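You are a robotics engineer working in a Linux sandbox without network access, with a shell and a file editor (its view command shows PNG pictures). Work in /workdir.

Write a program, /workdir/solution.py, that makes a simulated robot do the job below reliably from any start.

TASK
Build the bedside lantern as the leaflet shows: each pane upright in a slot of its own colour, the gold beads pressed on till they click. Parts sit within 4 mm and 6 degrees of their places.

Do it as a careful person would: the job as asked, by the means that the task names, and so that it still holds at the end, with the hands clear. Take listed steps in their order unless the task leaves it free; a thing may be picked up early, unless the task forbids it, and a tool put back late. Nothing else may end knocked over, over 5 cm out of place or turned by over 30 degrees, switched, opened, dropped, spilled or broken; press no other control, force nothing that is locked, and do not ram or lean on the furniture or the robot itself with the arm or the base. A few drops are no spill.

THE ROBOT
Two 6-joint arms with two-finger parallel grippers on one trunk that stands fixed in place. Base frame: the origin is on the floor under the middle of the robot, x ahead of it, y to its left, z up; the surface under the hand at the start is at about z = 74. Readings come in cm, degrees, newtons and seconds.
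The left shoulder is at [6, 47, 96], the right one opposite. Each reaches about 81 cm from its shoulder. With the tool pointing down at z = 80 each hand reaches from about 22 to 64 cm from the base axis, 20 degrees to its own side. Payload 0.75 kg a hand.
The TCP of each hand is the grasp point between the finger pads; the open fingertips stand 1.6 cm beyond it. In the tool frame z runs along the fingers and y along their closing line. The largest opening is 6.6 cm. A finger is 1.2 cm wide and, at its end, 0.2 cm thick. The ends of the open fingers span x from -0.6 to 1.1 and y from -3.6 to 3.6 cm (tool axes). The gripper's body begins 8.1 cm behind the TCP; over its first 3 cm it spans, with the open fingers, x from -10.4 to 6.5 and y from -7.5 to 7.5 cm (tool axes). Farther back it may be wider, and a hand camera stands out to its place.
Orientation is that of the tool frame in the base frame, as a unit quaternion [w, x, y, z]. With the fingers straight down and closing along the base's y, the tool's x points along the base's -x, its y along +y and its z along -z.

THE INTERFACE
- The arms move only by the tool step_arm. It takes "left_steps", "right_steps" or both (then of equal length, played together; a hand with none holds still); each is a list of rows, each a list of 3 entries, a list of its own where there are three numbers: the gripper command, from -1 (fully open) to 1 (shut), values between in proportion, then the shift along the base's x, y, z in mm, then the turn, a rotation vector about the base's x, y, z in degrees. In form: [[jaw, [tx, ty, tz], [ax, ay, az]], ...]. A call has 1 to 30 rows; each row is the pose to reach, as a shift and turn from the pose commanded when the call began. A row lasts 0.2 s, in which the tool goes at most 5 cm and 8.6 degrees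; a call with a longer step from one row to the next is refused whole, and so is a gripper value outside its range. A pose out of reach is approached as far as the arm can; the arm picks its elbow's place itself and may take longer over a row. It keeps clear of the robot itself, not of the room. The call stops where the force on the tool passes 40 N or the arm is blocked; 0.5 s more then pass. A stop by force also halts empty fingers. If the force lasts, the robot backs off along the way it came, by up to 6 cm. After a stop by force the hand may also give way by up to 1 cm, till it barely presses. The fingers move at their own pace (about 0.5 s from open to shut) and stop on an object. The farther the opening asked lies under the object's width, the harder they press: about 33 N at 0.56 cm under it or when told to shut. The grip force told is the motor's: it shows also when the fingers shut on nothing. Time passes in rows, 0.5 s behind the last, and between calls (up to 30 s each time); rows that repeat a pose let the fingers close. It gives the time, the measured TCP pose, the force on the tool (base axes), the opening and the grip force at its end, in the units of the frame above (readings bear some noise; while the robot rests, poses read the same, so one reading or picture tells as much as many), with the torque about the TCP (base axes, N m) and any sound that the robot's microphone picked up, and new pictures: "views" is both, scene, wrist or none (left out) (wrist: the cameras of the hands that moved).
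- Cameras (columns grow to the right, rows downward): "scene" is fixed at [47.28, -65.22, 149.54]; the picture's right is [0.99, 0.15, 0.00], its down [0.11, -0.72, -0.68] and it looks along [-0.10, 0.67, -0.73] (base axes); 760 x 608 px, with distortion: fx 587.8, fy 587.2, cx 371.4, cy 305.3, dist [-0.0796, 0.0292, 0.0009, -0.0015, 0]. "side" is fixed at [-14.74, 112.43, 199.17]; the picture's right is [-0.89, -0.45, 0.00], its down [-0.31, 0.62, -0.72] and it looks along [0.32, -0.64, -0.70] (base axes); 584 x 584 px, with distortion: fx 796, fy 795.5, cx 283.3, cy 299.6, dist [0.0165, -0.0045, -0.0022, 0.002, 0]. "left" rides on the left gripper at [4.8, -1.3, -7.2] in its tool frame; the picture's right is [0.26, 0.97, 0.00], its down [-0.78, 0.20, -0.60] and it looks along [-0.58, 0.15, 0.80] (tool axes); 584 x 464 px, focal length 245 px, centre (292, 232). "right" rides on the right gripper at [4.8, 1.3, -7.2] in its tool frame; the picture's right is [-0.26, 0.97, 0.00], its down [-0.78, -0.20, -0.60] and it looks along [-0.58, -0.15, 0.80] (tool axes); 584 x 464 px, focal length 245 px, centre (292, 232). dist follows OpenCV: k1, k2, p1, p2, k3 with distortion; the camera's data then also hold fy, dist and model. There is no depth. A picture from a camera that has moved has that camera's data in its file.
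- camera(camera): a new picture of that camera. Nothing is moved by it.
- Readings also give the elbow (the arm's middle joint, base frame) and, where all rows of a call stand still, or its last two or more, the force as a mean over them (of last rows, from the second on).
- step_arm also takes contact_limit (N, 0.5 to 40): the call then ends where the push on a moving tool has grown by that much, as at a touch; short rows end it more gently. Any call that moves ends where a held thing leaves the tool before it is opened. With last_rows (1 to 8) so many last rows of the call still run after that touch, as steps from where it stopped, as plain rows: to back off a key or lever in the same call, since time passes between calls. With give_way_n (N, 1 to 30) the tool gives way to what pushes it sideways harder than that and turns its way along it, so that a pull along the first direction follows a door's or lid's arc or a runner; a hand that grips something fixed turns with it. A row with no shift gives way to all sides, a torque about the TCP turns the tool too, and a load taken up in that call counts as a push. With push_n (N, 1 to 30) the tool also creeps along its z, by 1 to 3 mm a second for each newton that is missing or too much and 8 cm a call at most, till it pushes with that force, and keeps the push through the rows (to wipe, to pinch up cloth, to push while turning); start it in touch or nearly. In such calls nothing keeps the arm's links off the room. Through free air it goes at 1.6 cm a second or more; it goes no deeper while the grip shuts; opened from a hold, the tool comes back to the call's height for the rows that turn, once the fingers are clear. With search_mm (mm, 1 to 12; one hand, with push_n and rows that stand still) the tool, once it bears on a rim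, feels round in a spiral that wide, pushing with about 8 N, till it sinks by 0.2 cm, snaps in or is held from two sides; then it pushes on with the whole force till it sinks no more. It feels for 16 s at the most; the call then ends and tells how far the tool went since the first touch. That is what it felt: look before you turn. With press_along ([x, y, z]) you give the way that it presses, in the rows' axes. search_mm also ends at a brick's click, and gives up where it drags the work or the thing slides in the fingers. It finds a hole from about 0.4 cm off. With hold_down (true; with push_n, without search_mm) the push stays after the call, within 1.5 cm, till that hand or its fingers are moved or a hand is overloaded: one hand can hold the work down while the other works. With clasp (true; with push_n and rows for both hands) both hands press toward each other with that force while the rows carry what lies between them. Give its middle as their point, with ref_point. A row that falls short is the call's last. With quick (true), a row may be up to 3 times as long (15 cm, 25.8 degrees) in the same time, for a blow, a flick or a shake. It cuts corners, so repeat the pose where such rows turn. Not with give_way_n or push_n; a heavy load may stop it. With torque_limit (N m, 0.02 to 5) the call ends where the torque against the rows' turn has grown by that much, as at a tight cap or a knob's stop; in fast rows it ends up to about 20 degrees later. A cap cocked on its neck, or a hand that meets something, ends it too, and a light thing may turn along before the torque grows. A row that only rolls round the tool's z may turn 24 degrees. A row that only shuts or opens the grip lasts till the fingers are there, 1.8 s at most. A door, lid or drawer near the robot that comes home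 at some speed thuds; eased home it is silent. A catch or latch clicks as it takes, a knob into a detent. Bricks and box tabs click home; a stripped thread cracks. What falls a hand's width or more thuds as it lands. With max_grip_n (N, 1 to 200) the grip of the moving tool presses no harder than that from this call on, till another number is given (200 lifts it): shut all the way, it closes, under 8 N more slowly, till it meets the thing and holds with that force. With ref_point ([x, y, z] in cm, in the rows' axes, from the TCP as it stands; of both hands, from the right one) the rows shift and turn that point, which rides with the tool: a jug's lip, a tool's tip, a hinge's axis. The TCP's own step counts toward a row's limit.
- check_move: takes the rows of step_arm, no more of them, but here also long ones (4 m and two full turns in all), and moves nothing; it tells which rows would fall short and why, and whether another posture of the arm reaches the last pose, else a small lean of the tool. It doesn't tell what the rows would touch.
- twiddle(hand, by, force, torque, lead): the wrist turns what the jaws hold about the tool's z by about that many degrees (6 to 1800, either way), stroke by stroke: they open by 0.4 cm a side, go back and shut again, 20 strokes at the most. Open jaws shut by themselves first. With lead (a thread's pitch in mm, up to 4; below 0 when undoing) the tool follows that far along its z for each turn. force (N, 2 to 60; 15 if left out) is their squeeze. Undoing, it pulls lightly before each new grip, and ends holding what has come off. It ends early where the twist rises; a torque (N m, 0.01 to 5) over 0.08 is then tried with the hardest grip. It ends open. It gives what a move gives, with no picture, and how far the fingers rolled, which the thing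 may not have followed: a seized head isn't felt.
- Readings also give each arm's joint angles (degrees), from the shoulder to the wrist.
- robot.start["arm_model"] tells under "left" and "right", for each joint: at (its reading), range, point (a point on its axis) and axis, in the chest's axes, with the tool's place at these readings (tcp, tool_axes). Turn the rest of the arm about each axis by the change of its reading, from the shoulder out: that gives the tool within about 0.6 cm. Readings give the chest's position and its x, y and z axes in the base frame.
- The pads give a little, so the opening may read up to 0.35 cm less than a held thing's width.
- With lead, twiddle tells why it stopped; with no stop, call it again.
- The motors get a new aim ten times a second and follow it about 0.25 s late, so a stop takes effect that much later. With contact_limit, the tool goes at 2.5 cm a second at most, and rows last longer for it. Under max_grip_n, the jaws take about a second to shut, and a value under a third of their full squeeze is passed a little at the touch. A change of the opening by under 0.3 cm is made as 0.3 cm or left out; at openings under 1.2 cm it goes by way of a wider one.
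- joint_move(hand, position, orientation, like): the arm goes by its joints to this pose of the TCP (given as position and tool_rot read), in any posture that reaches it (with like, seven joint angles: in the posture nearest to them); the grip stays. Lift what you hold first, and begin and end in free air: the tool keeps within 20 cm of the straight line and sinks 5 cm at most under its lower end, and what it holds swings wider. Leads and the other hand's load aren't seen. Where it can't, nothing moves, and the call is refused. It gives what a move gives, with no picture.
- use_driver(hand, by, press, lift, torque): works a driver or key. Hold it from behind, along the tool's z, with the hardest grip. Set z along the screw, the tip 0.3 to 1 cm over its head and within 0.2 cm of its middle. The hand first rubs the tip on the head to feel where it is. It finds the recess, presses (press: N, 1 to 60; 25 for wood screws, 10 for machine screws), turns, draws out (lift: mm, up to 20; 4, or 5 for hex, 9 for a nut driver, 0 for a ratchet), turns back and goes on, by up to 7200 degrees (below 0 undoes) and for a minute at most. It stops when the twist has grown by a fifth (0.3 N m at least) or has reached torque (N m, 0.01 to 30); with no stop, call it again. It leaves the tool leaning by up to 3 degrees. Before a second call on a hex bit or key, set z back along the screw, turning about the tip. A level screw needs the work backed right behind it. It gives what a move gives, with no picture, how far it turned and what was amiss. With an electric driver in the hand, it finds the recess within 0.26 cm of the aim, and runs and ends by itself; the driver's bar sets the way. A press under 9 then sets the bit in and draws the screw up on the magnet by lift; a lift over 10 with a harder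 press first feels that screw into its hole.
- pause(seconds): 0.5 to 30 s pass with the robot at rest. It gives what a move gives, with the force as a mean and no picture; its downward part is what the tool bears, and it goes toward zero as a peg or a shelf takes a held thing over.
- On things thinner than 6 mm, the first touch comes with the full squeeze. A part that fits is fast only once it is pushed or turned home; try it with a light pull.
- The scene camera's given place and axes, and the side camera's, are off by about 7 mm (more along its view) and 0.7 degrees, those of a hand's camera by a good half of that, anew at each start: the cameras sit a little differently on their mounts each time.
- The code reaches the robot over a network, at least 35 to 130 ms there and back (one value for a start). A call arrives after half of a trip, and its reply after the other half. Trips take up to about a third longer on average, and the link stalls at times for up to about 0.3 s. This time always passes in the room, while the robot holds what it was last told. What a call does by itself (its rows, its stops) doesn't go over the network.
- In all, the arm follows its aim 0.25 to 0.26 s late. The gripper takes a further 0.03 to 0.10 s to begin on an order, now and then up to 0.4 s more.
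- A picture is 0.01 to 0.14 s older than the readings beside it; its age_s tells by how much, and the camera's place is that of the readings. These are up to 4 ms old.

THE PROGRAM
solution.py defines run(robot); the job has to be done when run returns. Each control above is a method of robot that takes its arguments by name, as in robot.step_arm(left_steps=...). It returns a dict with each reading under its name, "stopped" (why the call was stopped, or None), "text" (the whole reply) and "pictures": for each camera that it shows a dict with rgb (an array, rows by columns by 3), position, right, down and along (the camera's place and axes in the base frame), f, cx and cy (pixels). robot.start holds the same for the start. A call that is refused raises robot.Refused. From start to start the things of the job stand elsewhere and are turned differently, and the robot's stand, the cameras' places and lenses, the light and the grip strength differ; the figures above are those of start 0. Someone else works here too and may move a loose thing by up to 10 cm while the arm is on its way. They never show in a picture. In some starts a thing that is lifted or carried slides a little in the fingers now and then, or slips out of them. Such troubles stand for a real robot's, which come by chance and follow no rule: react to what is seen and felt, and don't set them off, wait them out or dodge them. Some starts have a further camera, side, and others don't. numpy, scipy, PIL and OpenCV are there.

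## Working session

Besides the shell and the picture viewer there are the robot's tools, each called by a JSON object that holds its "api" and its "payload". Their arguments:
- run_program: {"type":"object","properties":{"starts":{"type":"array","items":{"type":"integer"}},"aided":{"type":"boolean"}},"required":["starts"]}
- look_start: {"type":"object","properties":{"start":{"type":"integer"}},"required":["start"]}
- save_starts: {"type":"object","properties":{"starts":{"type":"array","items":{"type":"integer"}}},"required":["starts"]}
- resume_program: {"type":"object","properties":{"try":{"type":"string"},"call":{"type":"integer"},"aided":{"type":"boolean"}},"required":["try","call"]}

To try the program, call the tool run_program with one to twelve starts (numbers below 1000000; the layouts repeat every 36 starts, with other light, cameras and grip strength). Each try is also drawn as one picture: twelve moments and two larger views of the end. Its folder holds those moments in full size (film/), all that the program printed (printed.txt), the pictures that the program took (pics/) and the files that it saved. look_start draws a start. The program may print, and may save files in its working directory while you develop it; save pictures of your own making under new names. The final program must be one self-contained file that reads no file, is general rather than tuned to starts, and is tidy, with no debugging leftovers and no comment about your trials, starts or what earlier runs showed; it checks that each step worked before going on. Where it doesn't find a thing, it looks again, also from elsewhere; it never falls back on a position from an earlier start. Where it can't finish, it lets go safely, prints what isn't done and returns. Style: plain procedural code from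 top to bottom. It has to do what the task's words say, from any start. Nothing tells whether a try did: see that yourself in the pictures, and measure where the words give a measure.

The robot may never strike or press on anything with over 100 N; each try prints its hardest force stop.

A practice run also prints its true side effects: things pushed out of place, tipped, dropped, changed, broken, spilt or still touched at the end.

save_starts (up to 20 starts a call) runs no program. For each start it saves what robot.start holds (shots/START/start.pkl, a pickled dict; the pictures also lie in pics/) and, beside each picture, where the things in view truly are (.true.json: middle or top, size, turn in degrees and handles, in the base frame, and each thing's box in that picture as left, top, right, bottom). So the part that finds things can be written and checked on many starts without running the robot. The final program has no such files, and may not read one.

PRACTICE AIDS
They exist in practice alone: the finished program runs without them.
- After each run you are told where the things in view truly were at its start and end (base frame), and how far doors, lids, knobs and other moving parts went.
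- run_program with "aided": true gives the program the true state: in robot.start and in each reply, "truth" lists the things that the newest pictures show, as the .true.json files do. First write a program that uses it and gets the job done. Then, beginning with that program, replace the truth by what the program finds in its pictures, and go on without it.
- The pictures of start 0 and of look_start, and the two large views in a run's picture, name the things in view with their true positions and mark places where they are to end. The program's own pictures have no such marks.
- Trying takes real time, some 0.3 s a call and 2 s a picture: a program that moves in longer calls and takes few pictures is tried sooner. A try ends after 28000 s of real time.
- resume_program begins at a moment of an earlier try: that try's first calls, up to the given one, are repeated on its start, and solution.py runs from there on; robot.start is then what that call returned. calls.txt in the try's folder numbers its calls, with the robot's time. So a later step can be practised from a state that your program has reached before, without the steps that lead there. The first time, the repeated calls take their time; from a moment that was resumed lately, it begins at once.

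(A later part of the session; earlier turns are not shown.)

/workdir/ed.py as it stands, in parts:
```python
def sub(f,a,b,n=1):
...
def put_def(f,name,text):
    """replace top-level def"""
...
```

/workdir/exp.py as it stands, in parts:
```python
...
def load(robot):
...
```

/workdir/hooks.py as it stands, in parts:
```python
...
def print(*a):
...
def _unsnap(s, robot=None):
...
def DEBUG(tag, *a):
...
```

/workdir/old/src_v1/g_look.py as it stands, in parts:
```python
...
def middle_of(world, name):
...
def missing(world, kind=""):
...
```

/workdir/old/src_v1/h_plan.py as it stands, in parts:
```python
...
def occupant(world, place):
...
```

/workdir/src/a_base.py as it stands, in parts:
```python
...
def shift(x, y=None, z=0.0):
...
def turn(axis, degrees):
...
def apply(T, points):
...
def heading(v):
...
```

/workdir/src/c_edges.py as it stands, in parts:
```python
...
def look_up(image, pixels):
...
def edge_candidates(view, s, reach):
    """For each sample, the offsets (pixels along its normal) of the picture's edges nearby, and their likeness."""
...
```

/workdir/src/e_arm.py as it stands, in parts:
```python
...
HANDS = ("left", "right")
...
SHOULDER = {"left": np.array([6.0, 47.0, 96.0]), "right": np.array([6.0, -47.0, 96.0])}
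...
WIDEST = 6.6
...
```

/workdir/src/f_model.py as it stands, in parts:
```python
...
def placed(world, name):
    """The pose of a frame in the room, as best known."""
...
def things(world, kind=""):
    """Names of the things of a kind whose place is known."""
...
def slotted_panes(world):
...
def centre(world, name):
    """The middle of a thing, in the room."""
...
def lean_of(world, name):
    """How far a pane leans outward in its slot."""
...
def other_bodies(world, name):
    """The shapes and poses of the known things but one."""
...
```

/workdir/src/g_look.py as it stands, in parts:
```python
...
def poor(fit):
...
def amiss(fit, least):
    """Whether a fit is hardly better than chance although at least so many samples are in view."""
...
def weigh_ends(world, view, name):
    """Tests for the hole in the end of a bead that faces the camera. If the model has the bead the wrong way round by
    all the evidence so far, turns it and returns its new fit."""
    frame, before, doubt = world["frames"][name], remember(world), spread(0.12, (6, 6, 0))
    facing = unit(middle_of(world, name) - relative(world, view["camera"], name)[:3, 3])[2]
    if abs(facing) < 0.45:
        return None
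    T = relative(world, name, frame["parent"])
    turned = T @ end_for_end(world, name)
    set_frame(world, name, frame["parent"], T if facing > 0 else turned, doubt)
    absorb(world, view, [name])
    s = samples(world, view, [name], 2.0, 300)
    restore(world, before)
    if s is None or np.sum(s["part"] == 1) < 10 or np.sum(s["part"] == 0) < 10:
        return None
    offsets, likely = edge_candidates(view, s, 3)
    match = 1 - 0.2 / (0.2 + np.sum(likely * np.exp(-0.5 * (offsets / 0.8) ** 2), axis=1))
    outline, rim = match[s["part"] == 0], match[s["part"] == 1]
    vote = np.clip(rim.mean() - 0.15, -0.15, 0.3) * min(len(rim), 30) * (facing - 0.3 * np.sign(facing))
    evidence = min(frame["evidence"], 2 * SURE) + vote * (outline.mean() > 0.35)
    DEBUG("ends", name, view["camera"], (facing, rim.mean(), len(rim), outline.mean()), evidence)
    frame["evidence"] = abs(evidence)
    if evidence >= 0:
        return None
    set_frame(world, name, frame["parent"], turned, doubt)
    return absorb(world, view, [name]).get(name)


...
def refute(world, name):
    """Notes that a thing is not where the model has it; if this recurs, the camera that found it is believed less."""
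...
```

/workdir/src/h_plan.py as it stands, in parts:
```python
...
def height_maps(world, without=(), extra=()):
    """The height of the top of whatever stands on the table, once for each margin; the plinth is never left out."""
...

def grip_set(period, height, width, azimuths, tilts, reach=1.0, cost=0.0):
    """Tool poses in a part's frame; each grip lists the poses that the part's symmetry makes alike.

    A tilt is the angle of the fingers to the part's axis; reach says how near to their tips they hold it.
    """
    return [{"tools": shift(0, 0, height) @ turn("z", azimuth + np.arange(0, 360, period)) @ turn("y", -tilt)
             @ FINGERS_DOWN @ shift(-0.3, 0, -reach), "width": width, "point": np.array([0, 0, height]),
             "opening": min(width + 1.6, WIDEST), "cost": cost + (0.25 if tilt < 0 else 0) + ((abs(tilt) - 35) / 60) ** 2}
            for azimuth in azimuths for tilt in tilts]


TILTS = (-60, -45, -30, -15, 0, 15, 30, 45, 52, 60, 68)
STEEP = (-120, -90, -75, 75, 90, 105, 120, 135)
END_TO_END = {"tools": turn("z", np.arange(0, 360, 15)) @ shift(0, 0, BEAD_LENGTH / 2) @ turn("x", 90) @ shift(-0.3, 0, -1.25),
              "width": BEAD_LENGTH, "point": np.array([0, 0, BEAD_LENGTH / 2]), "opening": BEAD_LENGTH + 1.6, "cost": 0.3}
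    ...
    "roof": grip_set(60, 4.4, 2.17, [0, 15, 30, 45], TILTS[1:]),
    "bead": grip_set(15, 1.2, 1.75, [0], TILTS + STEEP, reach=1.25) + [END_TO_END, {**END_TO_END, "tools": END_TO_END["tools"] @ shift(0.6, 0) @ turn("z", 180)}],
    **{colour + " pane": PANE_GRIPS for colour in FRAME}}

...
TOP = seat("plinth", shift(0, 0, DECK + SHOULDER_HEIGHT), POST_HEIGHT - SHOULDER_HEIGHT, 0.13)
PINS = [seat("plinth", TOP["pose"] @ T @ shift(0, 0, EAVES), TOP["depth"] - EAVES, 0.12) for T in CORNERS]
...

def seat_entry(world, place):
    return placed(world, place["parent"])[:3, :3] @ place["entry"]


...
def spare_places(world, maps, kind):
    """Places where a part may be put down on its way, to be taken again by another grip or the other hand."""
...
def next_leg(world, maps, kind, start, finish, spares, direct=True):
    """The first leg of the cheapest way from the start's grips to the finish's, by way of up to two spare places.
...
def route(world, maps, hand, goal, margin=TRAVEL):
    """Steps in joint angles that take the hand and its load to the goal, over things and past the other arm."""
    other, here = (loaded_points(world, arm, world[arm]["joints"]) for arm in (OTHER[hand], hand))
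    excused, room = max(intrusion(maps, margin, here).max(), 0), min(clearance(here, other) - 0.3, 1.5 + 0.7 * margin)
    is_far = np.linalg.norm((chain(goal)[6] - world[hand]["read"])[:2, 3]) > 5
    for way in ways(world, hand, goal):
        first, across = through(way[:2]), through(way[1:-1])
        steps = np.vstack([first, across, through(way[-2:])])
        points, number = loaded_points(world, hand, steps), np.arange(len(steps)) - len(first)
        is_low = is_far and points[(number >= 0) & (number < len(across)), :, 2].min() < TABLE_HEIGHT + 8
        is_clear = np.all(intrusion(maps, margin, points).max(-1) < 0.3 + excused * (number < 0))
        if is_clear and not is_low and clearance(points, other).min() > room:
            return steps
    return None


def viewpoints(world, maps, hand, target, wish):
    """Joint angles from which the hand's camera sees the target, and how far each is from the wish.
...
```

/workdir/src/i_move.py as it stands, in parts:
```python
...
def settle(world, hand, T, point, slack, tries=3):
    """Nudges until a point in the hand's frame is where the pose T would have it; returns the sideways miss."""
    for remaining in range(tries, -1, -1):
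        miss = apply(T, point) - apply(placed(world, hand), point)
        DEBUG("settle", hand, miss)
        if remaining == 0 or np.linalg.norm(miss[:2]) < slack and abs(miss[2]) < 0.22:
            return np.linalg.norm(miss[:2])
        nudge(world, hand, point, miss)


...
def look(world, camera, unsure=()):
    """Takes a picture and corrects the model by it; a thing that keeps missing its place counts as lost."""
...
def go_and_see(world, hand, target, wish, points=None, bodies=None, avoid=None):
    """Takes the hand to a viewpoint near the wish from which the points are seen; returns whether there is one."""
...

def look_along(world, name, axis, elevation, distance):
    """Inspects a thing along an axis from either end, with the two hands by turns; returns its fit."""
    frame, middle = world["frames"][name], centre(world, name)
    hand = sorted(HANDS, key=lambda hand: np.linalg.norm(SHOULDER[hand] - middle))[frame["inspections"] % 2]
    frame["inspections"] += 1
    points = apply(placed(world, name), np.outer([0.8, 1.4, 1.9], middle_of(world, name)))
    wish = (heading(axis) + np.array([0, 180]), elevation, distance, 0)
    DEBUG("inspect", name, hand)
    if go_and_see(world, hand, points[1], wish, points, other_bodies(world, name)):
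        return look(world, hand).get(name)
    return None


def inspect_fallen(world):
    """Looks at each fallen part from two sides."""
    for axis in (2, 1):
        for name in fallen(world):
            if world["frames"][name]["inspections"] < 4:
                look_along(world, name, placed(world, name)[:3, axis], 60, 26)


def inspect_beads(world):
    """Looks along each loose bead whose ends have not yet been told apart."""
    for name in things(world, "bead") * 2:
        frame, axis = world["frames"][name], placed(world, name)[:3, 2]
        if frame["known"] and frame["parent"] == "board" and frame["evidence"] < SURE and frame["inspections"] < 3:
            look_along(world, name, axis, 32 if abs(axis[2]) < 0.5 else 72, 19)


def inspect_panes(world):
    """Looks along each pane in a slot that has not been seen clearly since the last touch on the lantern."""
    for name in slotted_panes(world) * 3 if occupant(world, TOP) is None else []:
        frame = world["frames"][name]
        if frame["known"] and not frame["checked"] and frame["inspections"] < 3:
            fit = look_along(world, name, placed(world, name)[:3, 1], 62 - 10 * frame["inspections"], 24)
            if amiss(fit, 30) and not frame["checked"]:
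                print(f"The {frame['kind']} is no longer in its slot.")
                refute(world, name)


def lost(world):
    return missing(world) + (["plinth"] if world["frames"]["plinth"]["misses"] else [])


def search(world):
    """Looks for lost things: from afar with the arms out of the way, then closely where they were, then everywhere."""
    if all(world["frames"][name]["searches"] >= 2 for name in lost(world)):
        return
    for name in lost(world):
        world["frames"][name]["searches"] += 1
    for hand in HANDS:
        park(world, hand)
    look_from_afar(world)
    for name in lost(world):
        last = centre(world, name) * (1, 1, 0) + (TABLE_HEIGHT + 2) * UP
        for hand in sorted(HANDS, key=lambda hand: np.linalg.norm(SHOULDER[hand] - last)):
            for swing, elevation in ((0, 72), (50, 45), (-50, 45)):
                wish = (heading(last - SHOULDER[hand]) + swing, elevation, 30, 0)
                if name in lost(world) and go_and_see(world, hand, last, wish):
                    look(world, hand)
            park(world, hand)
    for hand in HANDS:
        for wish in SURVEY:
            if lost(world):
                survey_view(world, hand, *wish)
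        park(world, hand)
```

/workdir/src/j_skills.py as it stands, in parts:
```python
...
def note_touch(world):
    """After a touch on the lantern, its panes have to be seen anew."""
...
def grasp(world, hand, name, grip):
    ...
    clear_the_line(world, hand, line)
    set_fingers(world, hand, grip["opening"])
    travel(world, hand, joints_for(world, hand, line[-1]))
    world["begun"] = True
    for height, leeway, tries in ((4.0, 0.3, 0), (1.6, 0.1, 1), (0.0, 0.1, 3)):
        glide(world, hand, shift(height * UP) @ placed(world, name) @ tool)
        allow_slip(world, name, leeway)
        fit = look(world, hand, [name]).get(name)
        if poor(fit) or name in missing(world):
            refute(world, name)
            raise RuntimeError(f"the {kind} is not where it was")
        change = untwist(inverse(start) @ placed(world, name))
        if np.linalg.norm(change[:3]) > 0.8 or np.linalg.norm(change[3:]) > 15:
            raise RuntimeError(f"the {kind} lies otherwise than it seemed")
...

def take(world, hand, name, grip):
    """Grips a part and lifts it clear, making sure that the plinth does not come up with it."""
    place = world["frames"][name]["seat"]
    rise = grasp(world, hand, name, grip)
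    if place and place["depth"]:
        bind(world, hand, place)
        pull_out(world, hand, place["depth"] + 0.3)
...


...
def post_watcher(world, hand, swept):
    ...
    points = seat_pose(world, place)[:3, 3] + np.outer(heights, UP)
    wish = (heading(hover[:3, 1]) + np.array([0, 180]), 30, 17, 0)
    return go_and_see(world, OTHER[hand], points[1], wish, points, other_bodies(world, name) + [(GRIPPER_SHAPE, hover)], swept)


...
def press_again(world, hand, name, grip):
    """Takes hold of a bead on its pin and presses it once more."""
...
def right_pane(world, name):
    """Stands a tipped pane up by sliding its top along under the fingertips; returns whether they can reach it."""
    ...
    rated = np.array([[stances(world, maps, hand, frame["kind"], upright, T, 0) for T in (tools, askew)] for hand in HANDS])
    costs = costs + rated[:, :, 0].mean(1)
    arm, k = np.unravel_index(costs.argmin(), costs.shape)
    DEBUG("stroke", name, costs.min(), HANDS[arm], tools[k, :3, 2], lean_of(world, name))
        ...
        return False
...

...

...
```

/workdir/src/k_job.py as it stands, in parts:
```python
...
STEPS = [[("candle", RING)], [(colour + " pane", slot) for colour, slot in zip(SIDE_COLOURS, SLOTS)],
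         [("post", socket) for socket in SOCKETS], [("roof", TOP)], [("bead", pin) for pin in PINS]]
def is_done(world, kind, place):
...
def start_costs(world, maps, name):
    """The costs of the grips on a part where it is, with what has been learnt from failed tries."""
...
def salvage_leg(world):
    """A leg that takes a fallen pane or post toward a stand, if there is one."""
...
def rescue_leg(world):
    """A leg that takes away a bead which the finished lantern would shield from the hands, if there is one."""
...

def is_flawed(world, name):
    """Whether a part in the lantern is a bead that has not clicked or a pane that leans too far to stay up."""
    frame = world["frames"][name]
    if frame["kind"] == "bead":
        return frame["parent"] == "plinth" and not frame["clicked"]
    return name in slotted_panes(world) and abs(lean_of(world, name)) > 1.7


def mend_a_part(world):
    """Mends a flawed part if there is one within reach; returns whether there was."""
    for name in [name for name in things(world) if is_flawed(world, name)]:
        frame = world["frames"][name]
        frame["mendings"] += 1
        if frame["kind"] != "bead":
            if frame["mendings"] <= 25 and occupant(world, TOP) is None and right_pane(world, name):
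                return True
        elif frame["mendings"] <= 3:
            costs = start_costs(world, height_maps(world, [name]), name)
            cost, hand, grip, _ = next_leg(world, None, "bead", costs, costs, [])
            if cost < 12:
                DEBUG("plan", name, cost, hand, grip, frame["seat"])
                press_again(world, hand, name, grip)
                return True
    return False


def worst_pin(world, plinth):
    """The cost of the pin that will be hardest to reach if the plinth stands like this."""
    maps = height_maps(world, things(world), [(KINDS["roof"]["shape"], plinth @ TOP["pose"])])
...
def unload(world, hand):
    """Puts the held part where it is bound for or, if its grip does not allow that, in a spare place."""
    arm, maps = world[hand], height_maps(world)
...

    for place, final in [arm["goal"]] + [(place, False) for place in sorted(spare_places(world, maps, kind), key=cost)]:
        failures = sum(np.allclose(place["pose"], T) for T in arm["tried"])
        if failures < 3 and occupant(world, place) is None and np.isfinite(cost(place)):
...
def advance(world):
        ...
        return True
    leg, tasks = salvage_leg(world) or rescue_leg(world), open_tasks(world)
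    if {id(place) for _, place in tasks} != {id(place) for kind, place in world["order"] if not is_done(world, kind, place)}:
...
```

```bash
cd /workdir && grep -n '"force"' src/*.py | head; cat > e5.py <<'EOF'
from ed import *
sub('src/g_look.py','''        return None
    offsets, likely = edge_candidates(view, s, 3)
    match = 1 - 0.2''','''        return None
    is_glaring = np.median(look_up(view["rgb"], s["pixel"][s["part"] == 1])[:, 1]) > 190
    offsets, likely = edge_candidates(view, s, 3)
    match = 1 - 0.2''')
sub('src/g_look.py','vote * (outline.mean() > 0.35)','vote * (outline.mean() > 0.35 and not is_glaring)')
sub('src/j_skills.py','if poor(fit) or name in missing(world):','if (poor(fit) if height else amiss(fit, 14)) or name in missing(world):')
sub('src/i_move.py','''        DEBUG("settle", hand, miss)
''','''        if world[hand]["force"][2] > 12:
            miss[2] = max(miss[2], 0)
        DEBUG("settle", hand, miss)
''')
sub('src/i_move.py','"""Nudges until a point in the hand\'s frame is where the pose T would have it; returns the sideways miss."""','"""Nudges a point in the hand\'s frame to where the pose T would have it, but not down against a touch; returns the\n    sideways miss."""')
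put_def('src/i_move.py','look_along','''def look_along(world, name, azimuths, elevation, distance):
    """Inspects a thing along one of these directions, with the free hands by turns; returns its fit."""
    frame, middle = world["frames"][name], centre(world, name)
    hands = [hand for hand in nearest_hands(middle) if world[hand]["holds"] is None]
    hand = hands[frame["inspections"] % len(hands)]
    frame["inspections"] += 1
    points = apply(placed(world, name), np.outer([0.8, 1.4, 1.9], middle_of(world, name)))
    DEBUG("inspect", name, hand)
    if go_and_see(world, hand, points[1], (azimuths, elevation, distance, 0), points, other_bodies(world, name)):
        return look(world, hand).get(name)
    return None
''')
sub('src/i_move.py','def look_along(','''def nearest_hands(point):
    return sorted(HANDS, key=lambda hand: np.linalg.norm(SHOULDER[hand] - point))


def either_way(axis):
    return heading(axis) + np.array([0, 180])


def look_along(''')
sub('src/i_move.py','look_along(world, name, placed(world, name)[:3, axis], 60, 26)','look_along(world, name, either_way(placed(world, name)[:3, axis]), 60, 26)')
sub('src/i_move.py','look_along(world, name, axis, 32','look_along(world, name, either_way(axis), 32')
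sub('src/i_move.py','for hand in sorted(HANDS, key=lambda hand: np.linalg.norm(SHOULDER[hand] - last)):','for hand in nearest_hands(last):')
sub('src/j_skills.py','(heading(hover[:3, 1]) + np.array([0, 180]), 30, 17, 0)','(either_way(hover[:3, 1]), 30, 17, 0)')
put_def('src/i_move.py','inspect_panes','''def inspect_panes(world):
    """Looks at each pane in a slot that has not been seen clearly since the last touch, while it can still be mended:
    along it from above or, under the roof, aslant from outside."""
    for name in [] if is_pinned(world) else slotted_panes(world) * 3:
        frame, axes = world["frames"][name], placed(world, name)[:3, :3].T
        if not frame["known"] or frame["checked"]:
            continue
        if occupant(world, TOP) and frame["inspections"] < 2:
            look_along(world, name, heading(-axes[0]) + np.array([-50, 50]), 20, 24)
        elif not occupant(world, TOP) and frame["inspections"] < 3:
            fit = look_along(world, name, either_way(axes[1]), 62 - 10 * frame["inspections"], 24)
            if amiss(fit, 30) and not frame["checked"]:
                print(f"The {frame['kind']} is no longer in its slot.")
                refute(world, name)
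''')
sub('src/h_plan.py','def seat_entry(','''def is_pinned(world):
    """Whether a bead keeps the roof from coming off."""
    return any(occupant(world, pin) for pin in PINS)


def seat_entry(''')
put_def('src/k_job.py','is_flawed','''def is_flawed(world, name):
    """Whether a part in the lantern is a bead that has not clicked or a pane that leans too far to stay up."""
    frame = world["frames"][name]
    if frame["kind"] == "bead":
        return frame["parent"] == "plinth" and not frame["clicked"]
    return name in slotted_panes(world) and abs(lean_of(world, name)) > (3.0 if occupant(world, TOP) else 1.7)


def tipped_panes(world):
    return [name for name in slotted_panes(world) if is_flawed(world, name) and world["frames"][name]["mendings"] < 25]


def must_be_open(world):
    """Whether something under the roof is still to be done or mended, and no bead keeps the roof on."""
    is_complete = all(is_done(world, *task) for step in STEPS[:3] for task in step) and not tipped_panes(world)
    return not is_complete and not is_pinned(world)


def opening_leg(world):
    """A leg that takes the roof off again, if that is needed and there is one."""
    if occupant(world, TOP) and must_be_open(world):
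        maps = height_maps(world, ["roof"])
        costs = start_costs(world, maps, "roof")
        leg = next_leg(world, maps, "roof", costs, costs, spare_places(world, maps, "roof"), direct=False)
        if np.isfinite(leg[0]):
            return *leg, "roof"
    return None
''')
put_def('src/k_job.py','mend_a_part','''def mend_a_part(world):
    """Mends a flawed part if there is one within reach; returns whether there was."""
    for name in [] if occupant(world, TOP) else tipped_panes(world):
        world["frames"][name]["mendings"] += 1
        if right_pane(world, name):
            return True
    for name in things(world, "bead"):
        frame = world["frames"][name]
        if is_flawed(world, name) and frame["mendings"] < 3:
            frame["mendings"] += 1
            costs = start_costs(world, height_maps(world, [name]), name)
            cost, hand, grip, _ = next_leg(world, None, "bead", costs, costs, [])
            if cost < 12:
                DEBUG("plan", name, cost, hand, grip, frame["seat"])
                press_again(world, hand, name, grip)
                return True
    return False
''')
sub('src/k_job.py','''    for place, final in [arm["goal"]] + [(place, False) for place in sorted(spare_places(world, maps, kind), key=cost)]:
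''','''    spares = [(place, False) for place in sorted(spare_places(world, maps, kind), key=cost)]
    is_early = kind == "roof" and must_be_open(world)
    for place, final in [*spares, arm["goal"]] if is_early else [arm["goal"], *spares]:
''')
sub('src/k_job.py','if its grip does not allow that,','if its grip or a flaw forbids that,')
sub('src/k_job.py','salvage_leg(world) or rescue_leg(world), open','opening_leg(world) or salvage_leg(world) or rescue_leg(world), open')
sub('src/k_job.py','''    take(world, hand, name, grip)
    unload''','''    take(world, hand, name, grip)
    if name == "roof":  # even this light jolt may topple a pane
        note_touch(world)
        look(world, "scene")
        inspect_panes(world)
    unload''')
sub('src/j_skills.py','''    costs = costs + rated[:, :, 0].mean(1)
''','''    variety = world["random"].uniform(0, min(0.5 * (frame["mendings"] - 1), 3), (2, len(costs)))
    costs = costs + rated[:, :, 0].mean(1) + variety
''')
sub('src/h_plan.py','tilts, reach=1.0, cost=0.0):','tilts, reach=1.0, cost=0.0, play=1.6):')
sub('src/h_plan.py','min(width + 1.6, WIDEST), "cost"','min(width + play, WIDEST), "cost"')
sub('src/h_plan.py','''    "bead": grip_set(15, 1.2, 1.75, [0], TILTS + STEEP, reach=1.25) + [END_TO_END, {**END_TO_END, "tools": END_TO_END["tools"] @ shift(0.6, 0) @ turn("z", 180)}],
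''','''    "bead": [*grip_set(15, 1.2, 1.75, [0], TILTS + STEEP, reach=1.25),
             *grip_set(15, 1.2, 1.75, [0], (-90, -60, 30, 60, 90), reach=1.4, cost=3.0, play=0.9),
             END_TO_END, {**END_TO_END, "tools": END_TO_END["tools"] @ shift(0.6, 0) @ turn("z", 180)}],
''')
EOF
python3 e5.py && cat > rs1.py <<'EOF'
# roof spare places / opening leg at the step after the roof, for saved runs
from vl import *
import re
for d in sorted(glob.glob('runs/05[14]*')+glob.glob('runs/042*')):
    t=open(d+'/dbg/log.txt').read(); m=re.search(r'#(\d+) t=\S+ cpu=\S+ STEP bead',t)
    if not m: continue
    w=lib._unsnap(pickle.load(open(d+'/dbg/step%04d.pkl'%int(m[1]),'rb')))
    maps=height_maps(w,['roof']); c=start_costs(w,maps,'roof'); sp=spare_places(w,maps,'roof')
    leg=next_leg(w,maps,'roof',c,c,sp,direct=False)
    print(d[-7:],len(sp),'%.1f'%leg[0],end=' | ')
EOF
export OMP_NUM_THREADS=1 OPENBLAS_NUM_THREADS=1; python3 rs1.py
```

```text
Traceback (most recent call last):
  File "/workdir/e5.py", line 16, in <module>
    put_def('src/i_move.py','look_along','''def look_along(world, name, azimuths, elevation, distance):
    ~~~~~~~^^^^^^^^^^^^^^^^^^^^^^^^^^^^^^^^^^^^^^^^^^^^^^^^^^^^^^^^^^^^^^^^^^^^^^^^^^^^^^^^^^^^^^^^^^^^
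  File "/workdir/ed.py", line 9, in put_def
    f='/workdir/src/'+f; s=open(f).read(); m=re.search(r'^def %s\(.*?(?=^\S|\Z)'%name,s,re.S|re.M); assert m,name
                           ~~~~^^^
FileNotFoundError: [Errno 2] No such file or directory: '/workdir/src/src/i_move.py'
python3.13: can't open file '/workdir/rs1.py': [Errno 2] No such file or directory
```

```bash
cd /workdir; cat ed.py; diff -r old/src_v7 src; echo; cat e5.py; grep -n "force" src/*.py | head -40
```

```text
def sub(f,a,b,n=1):
    f+='.py'*(not f.endswith('.py'))
    f='/workdir/src/'+f if '/' not in f else f
    s=open(f).read(); assert s.count(a)>=1,(f,a); assert n==0 or s.count(a)==1,('many',f,a); open(f,'w').write(s.replace(a,b))
def put_def(f,name,text):
    """replace top-level def"""
    import re
    f+='.py'*(not f.endswith('.py'))
    f='/workdir/src/'+f; s=open(f).read(); m=re.search(r'^def %s\(.*?(?=^\S|\Z)'%name,s,re.S|re.M); assert m,name
    tail=m.group(0)[len(m.group(0).rstrip('\n')):]
    open(f,'w').write(s[:m.start()]+(text.strip('\n')+tail if text.strip() else '')+s[m.end():])
diff -r old/src_v7/d_kit.py src/d_kit.py
32c32
<     solids += [solid(apply(T, box((-0.68, 0.68), (-2.3, 2.3), (0, 1.2))), STAND) for T in PANE_STANDS]
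---
>     solids += [solid(apply(T, box((-0.88, 0.88), (-2.3, 2.3), (0, 1.45))), STAND) for T in PANE_STANDS]
diff -r old/src_v7/g_look.py src/g_look.py
209a210
>     is_glaring = np.median(look_up(view["rgb"], s["pixel"][s["part"] == 1])[:, 1]) > 190
214c215
<     evidence = min(frame["evidence"], 2 * SURE) + vote * (outline.mean() > 0.35)
---
>     evidence = min(frame["evidence"], 2 * SURE) + vote * (outline.mean() > 0.35 and not is_glaring)
diff -r old/src_v7/h_plan.py src/h_plan.py
171c171
<           "pane": [seat("board", T, 1.2, 0.1) for T in PANE_STANDS]}
---
>           "pane": [seat("board", T, 1.45, 0.1) for T in PANE_STANDS]}
diff -r old/src_v7/i_move.py src/i_move.py
101c101,102
<     """Nudges until a point in the hand's frame is where the pose T would have it; returns the sideways miss."""
---
>     """Nudges a point in the hand's frame to where the pose T would have it, but not down against a touch; returns the
>     sideways miss."""
103a105,106
>         if world[hand]["force"][2] > 12:
>             miss[2] = max(miss[2], 0)
diff -r old/src_v7/j_skills.py src/j_skills.py
55c55
<         if poor(fit) or name in missing(world):
---
>         if (poor(fit) if height else amiss(fit, 14)) or name in missing(world):

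from ed import *
sub('src/g_look.py','''        return None
    offsets, likely = edge_candidates(view, s, 3)
    match = 1 - 0.2''','''        return None
    is_glaring = np.median(look_up(view["rgb"], s["pixel"][s["part"] == 1])[:, 1]) > 190
    offsets, likely = edge_candidates(view, s, 3)
    match = 1 - 0.2''')
sub('src/g_look.py','vote * (outline.mean() > 0.35)','vote * (outline.mean() > 0.35 and not is_glaring)')
sub('src/j_skills.py','if poor(fit) or name in missing(world):','if (poor(fit) if height else amiss(fit, 14)) or name in missing(world):')
sub('src/i_move.py','''        DEBUG("settle", hand, miss)
''','''        if world[hand]["force"][2] > 12:
            miss[2] = max(miss[2], 0)
        DEBUG("settle", hand, miss)
''')
sub('src/i_move.py','"""Nudges until a point in the hand\'s frame is where the pose T would have it; returns the sideways miss."""','"""Nudges a point in the hand\'s frame to where the pose T would have it, but not down against a touch; returns the\n    sideways miss."""')
put_def('src/i_move.py','look_along','''def look_along(world, name, azimuths, elevation, distance):
    """Inspects a thing along one of these directions, with the free hands by turns; returns its fit."""
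    frame, middle = world["frames"][name], centre(world, name)
    hands = [hand for hand in nearest_hands(middle) if world[hand]["holds"] is None]
    hand = hands[frame["inspections"] % len(hands)]
    frame["inspections"] += 1
    points = apply(placed(world, name), np.outer([0.8, 1.4, 1.9], middle_of(world, name)))
    DEBUG("inspect", name, hand)
    if go_and_see(world, hand, points[1], (azimuths, elevation, distance, 0), points, other_bodies(world, name)):
        return look(world, hand).get(name)
    return None
''')
sub('src/i_move.py','def look_along(','''def nearest_hands(point):
    return sorted(HANDS, key=lambda hand: np.linalg.norm(SHOULDER[hand] - point))


def either_way(axis):
    return heading(axis) + np.array([0, 180])


def look_along(''')
sub('src/i_move.py','look_along(world, name, placed(world, name)[:3, axis], 60, 26)','look_along(world, name, either_way(placed(world, name)[:3, axis]), 60, 26)')
sub('src/i_move.py','look_along(world, name, axis, 32','look_along(world, name, either_way(axis), 32')
sub('src/i_move.py','for hand in sorted(HANDS, key=lambda hand: np.linalg.norm(SHOULDER[hand] - last)):','for hand in nearest_hands(last):')
sub('src/j_skills.py','(heading(hover[:3, 1]) + np.array([0, 180]), 30, 17, 0)','(either_way(hover[:3, 1]), 30, 17, 0)')
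put_def('src/i_move.py','inspect_panes','''def inspect_panes(world):
    """Looks at each pane in a slot that has not been seen clearly since the last touch, while it can still be mended:
    along it from above or, under the roof, aslant from outside."""
    for name in [] if is_pinned(world) else slotted_panes(world) * 3:
        frame, axes = world["frames"][name], placed(world, name)[:3, :3].T
        if not frame["known"] or frame["checked"]:
            continue
        if occupant(world, TOP) and frame["inspections"] < 2:
            look_along(world, name, heading(-axes[0]) + np.array([-50, 50]), 20, 24)
        elif not occupant(world, TOP) and frame["inspections"] < 3:
            fit = look_along(world, name, either_way(axes[1]), 62 - 10 * frame["inspections"], 24)
            if amiss(fit, 30) and not frame["checked"]:
                print(f"The {frame['kind']} is no longer in its slot.")
                refute(world, name)
''')
sub('src/h_plan.py','def seat_entry(','''def is_pinned(world):
    """Whether a bead keeps the roof from coming off."""
    return any(occupant(world, pin) for pin in PINS)


def seat_entry(''')
put_def('src/k_job.py','is_flawed','''def is_flawed(world, name):
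    """Whether a part in the lantern is a bead that has not clicked or a pane that leans too far to stay up."""
    frame = world["frames"][name]
    if frame["kind"] == "bead":
        return frame["parent"] == "plinth" and not frame["clicked"]
    return name in slotted_panes(world) and abs(lean_of(world, name)) > (3.0 if occupant(world, TOP) else 1.7)


def tipped_panes(world):
    return [name for name in slotted_panes(world) if is_flawed(world, name) and world["frames"][name]["mendings"] < 25]


def must_be_open(world):
    """Whether something under the roof is still to be done or mended, and no bead keeps the roof on."""
    is_complete = all(is_done(world, *task) for step in STEPS[:3] for task in step) and not tipped_panes(world)
    return not is_complete and not is_pinned(world)


def opening_leg(world):
    """A leg that takes the roof off again, if that is needed and there is one."""
    if occupant(world, TOP) and must_be_open(world):
        maps = height_maps(world, ["roof"])
        costs = start_costs(world, maps, "roof")
        leg = next_leg(world, maps, "roof", costs, costs, spare_places(world, maps, "roof"), direct=False)
        if np.isfinite(leg[0]):
            return *leg, "roof"
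    return None
''')
put_def('src/k_job.py','mend_a_part','''def mend_a_part(world):
    """Mends a flawed part if there is one within reach; returns whether there was."""
    for name in [] if occupant(world, TOP) else tipped_panes(world):
        world["frames"][name]["mendings"] += 1
        if right_pane(world, name):
            return True
    for name in things(world, "bead"):
        frame = world["frames"][name]
        if is_flawed(world, name) and frame["mendings"] < 3:
            frame["mendings"] += 1
            costs = start_costs(world, height_maps(world, [name]), name)
            cost, hand, grip, _ = next_leg(world, None, "bead", costs, costs, [])
            if cost < 12:
                DEBUG("plan", name, cost, hand, grip, frame["seat"])
                press_again(world, hand, name, grip)
                return True
    return False
''')
sub('src/k_job.py','''    for place, final in [arm["goal"]] + [(place, False) for place in sorted(spare_places(world, maps, kind), key=cost)]:
''','''    spares = [(place, False) for place in sorted(spare_places(world, maps, kind), key=cost)]
    is_early = kind == "roof" and must_be_open(world)
    for place, final in [*spares, arm["goal"]] if is_early else [arm["goal"], *spares]:
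''')
sub('src/k_job.py','if its grip does not allow that,','if its grip or a flaw forbids that,')
sub('src/k_job.py','salvage_leg(world) or rescue_leg(world), open','opening_leg(world) or salvage_leg(world) or rescue_leg(world), open')
sub('src/k_job.py','''    take(world, hand, name, grip)
    unload''','''    take(world, hand, name, grip)
    if name == "roof":  # even this light jolt may topple a pane
        note_touch(world)
        look(world, "scene")
        inspect_panes(world)
    unload''')
sub('src/j_skills.py','''    costs = costs + rated[:, :, 0].mean(1)
''','''    variety = world["random"].uniform(0, min(0.5 * (frame["mendings"] - 1), 3), (2, len(costs)))
    costs = costs + rated[:, :, 0].mean(1) + variety
''')
sub('src/h_plan.py','tilts, reach=1.0, cost=0.0):','tilts, reach=1.0, cost=0.0, play=1.6):')
sub('src/h_plan.py','min(width + 1.6, WIDEST), "cost"','min(width + play, WIDEST), "cost"')
sub('src/h_plan.py','''    "bead": grip_set(15, 1.2, 1.75, [0], TILTS + STEEP, reach=1.25) + [END_TO_END, {**END_TO_END, "tools": END_TO_END["tools"] @ shift(0.6, 0) @ turn("z", 180)}],
''','''    "bead": [*grip_set(15, 1.2, 1.75, [0], TILTS + STEEP, reach=1.25),
             *grip_set(15, 1.2, 1.75, [0], (-90, -60, 30, 60, 90), reach=1.4, cost=3.0, play=0.9),
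             END_TO_END, {**END_TO_END, "tools": END_TO_END["tools"] @ shift(0.6, 0) @ turn("z", 180)}],
''')
src/f_model.py:177:        arm.update(read=read, joints=joints, gap=reply[hand + "_grip_width"], force=np.array(reply[hand + "_contact_force"]))
src/i_move.py:85:def creep(world, hand, by, rows, force=0):
src/i_move.py:86:    """Shifts the fingertips in even rows: bearing down with this force all the way or, with none, easing off by degrees."""
src/i_move.py:88:    lead = lead_for(goal, np.clip((goal - joints) / 0.1, -1, 1)) + force * bearing(world, hand, TIP)
src/i_move.py:89:    play(world, hand, np.linspace(joints + lead if force else solve_joints(world[hand]["command"]), goal + lead, rows))
src/i_move.py:105:        if world[hand]["force"][2] > 12:
src/j_skills.py:174:    start, per_newton, force = solve_joints(world[hand]["command"]), bearing(world, hand, foot(world, hand)), 0
src/j_skills.py:175:    while not world["frames"][world[hand]["holds"]]["clicked"] and force < 30:
src/j_skills.py:176:        force += 3
src/j_skills.py:177:        play(world, hand, start + np.outer(force - np.array([2, 1, 0, 0]), per_newton))
src/j_skills.py:178:        DEBUG("press", hand, force, apply(placed(world, hand), foot(world, hand)) - apply(tool_at(world, hand, 0), foot(world, hand)))
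src/j_skills.py:179:    play(world, hand, start + np.outer(np.arange(force, -2, -1), per_newton))
```

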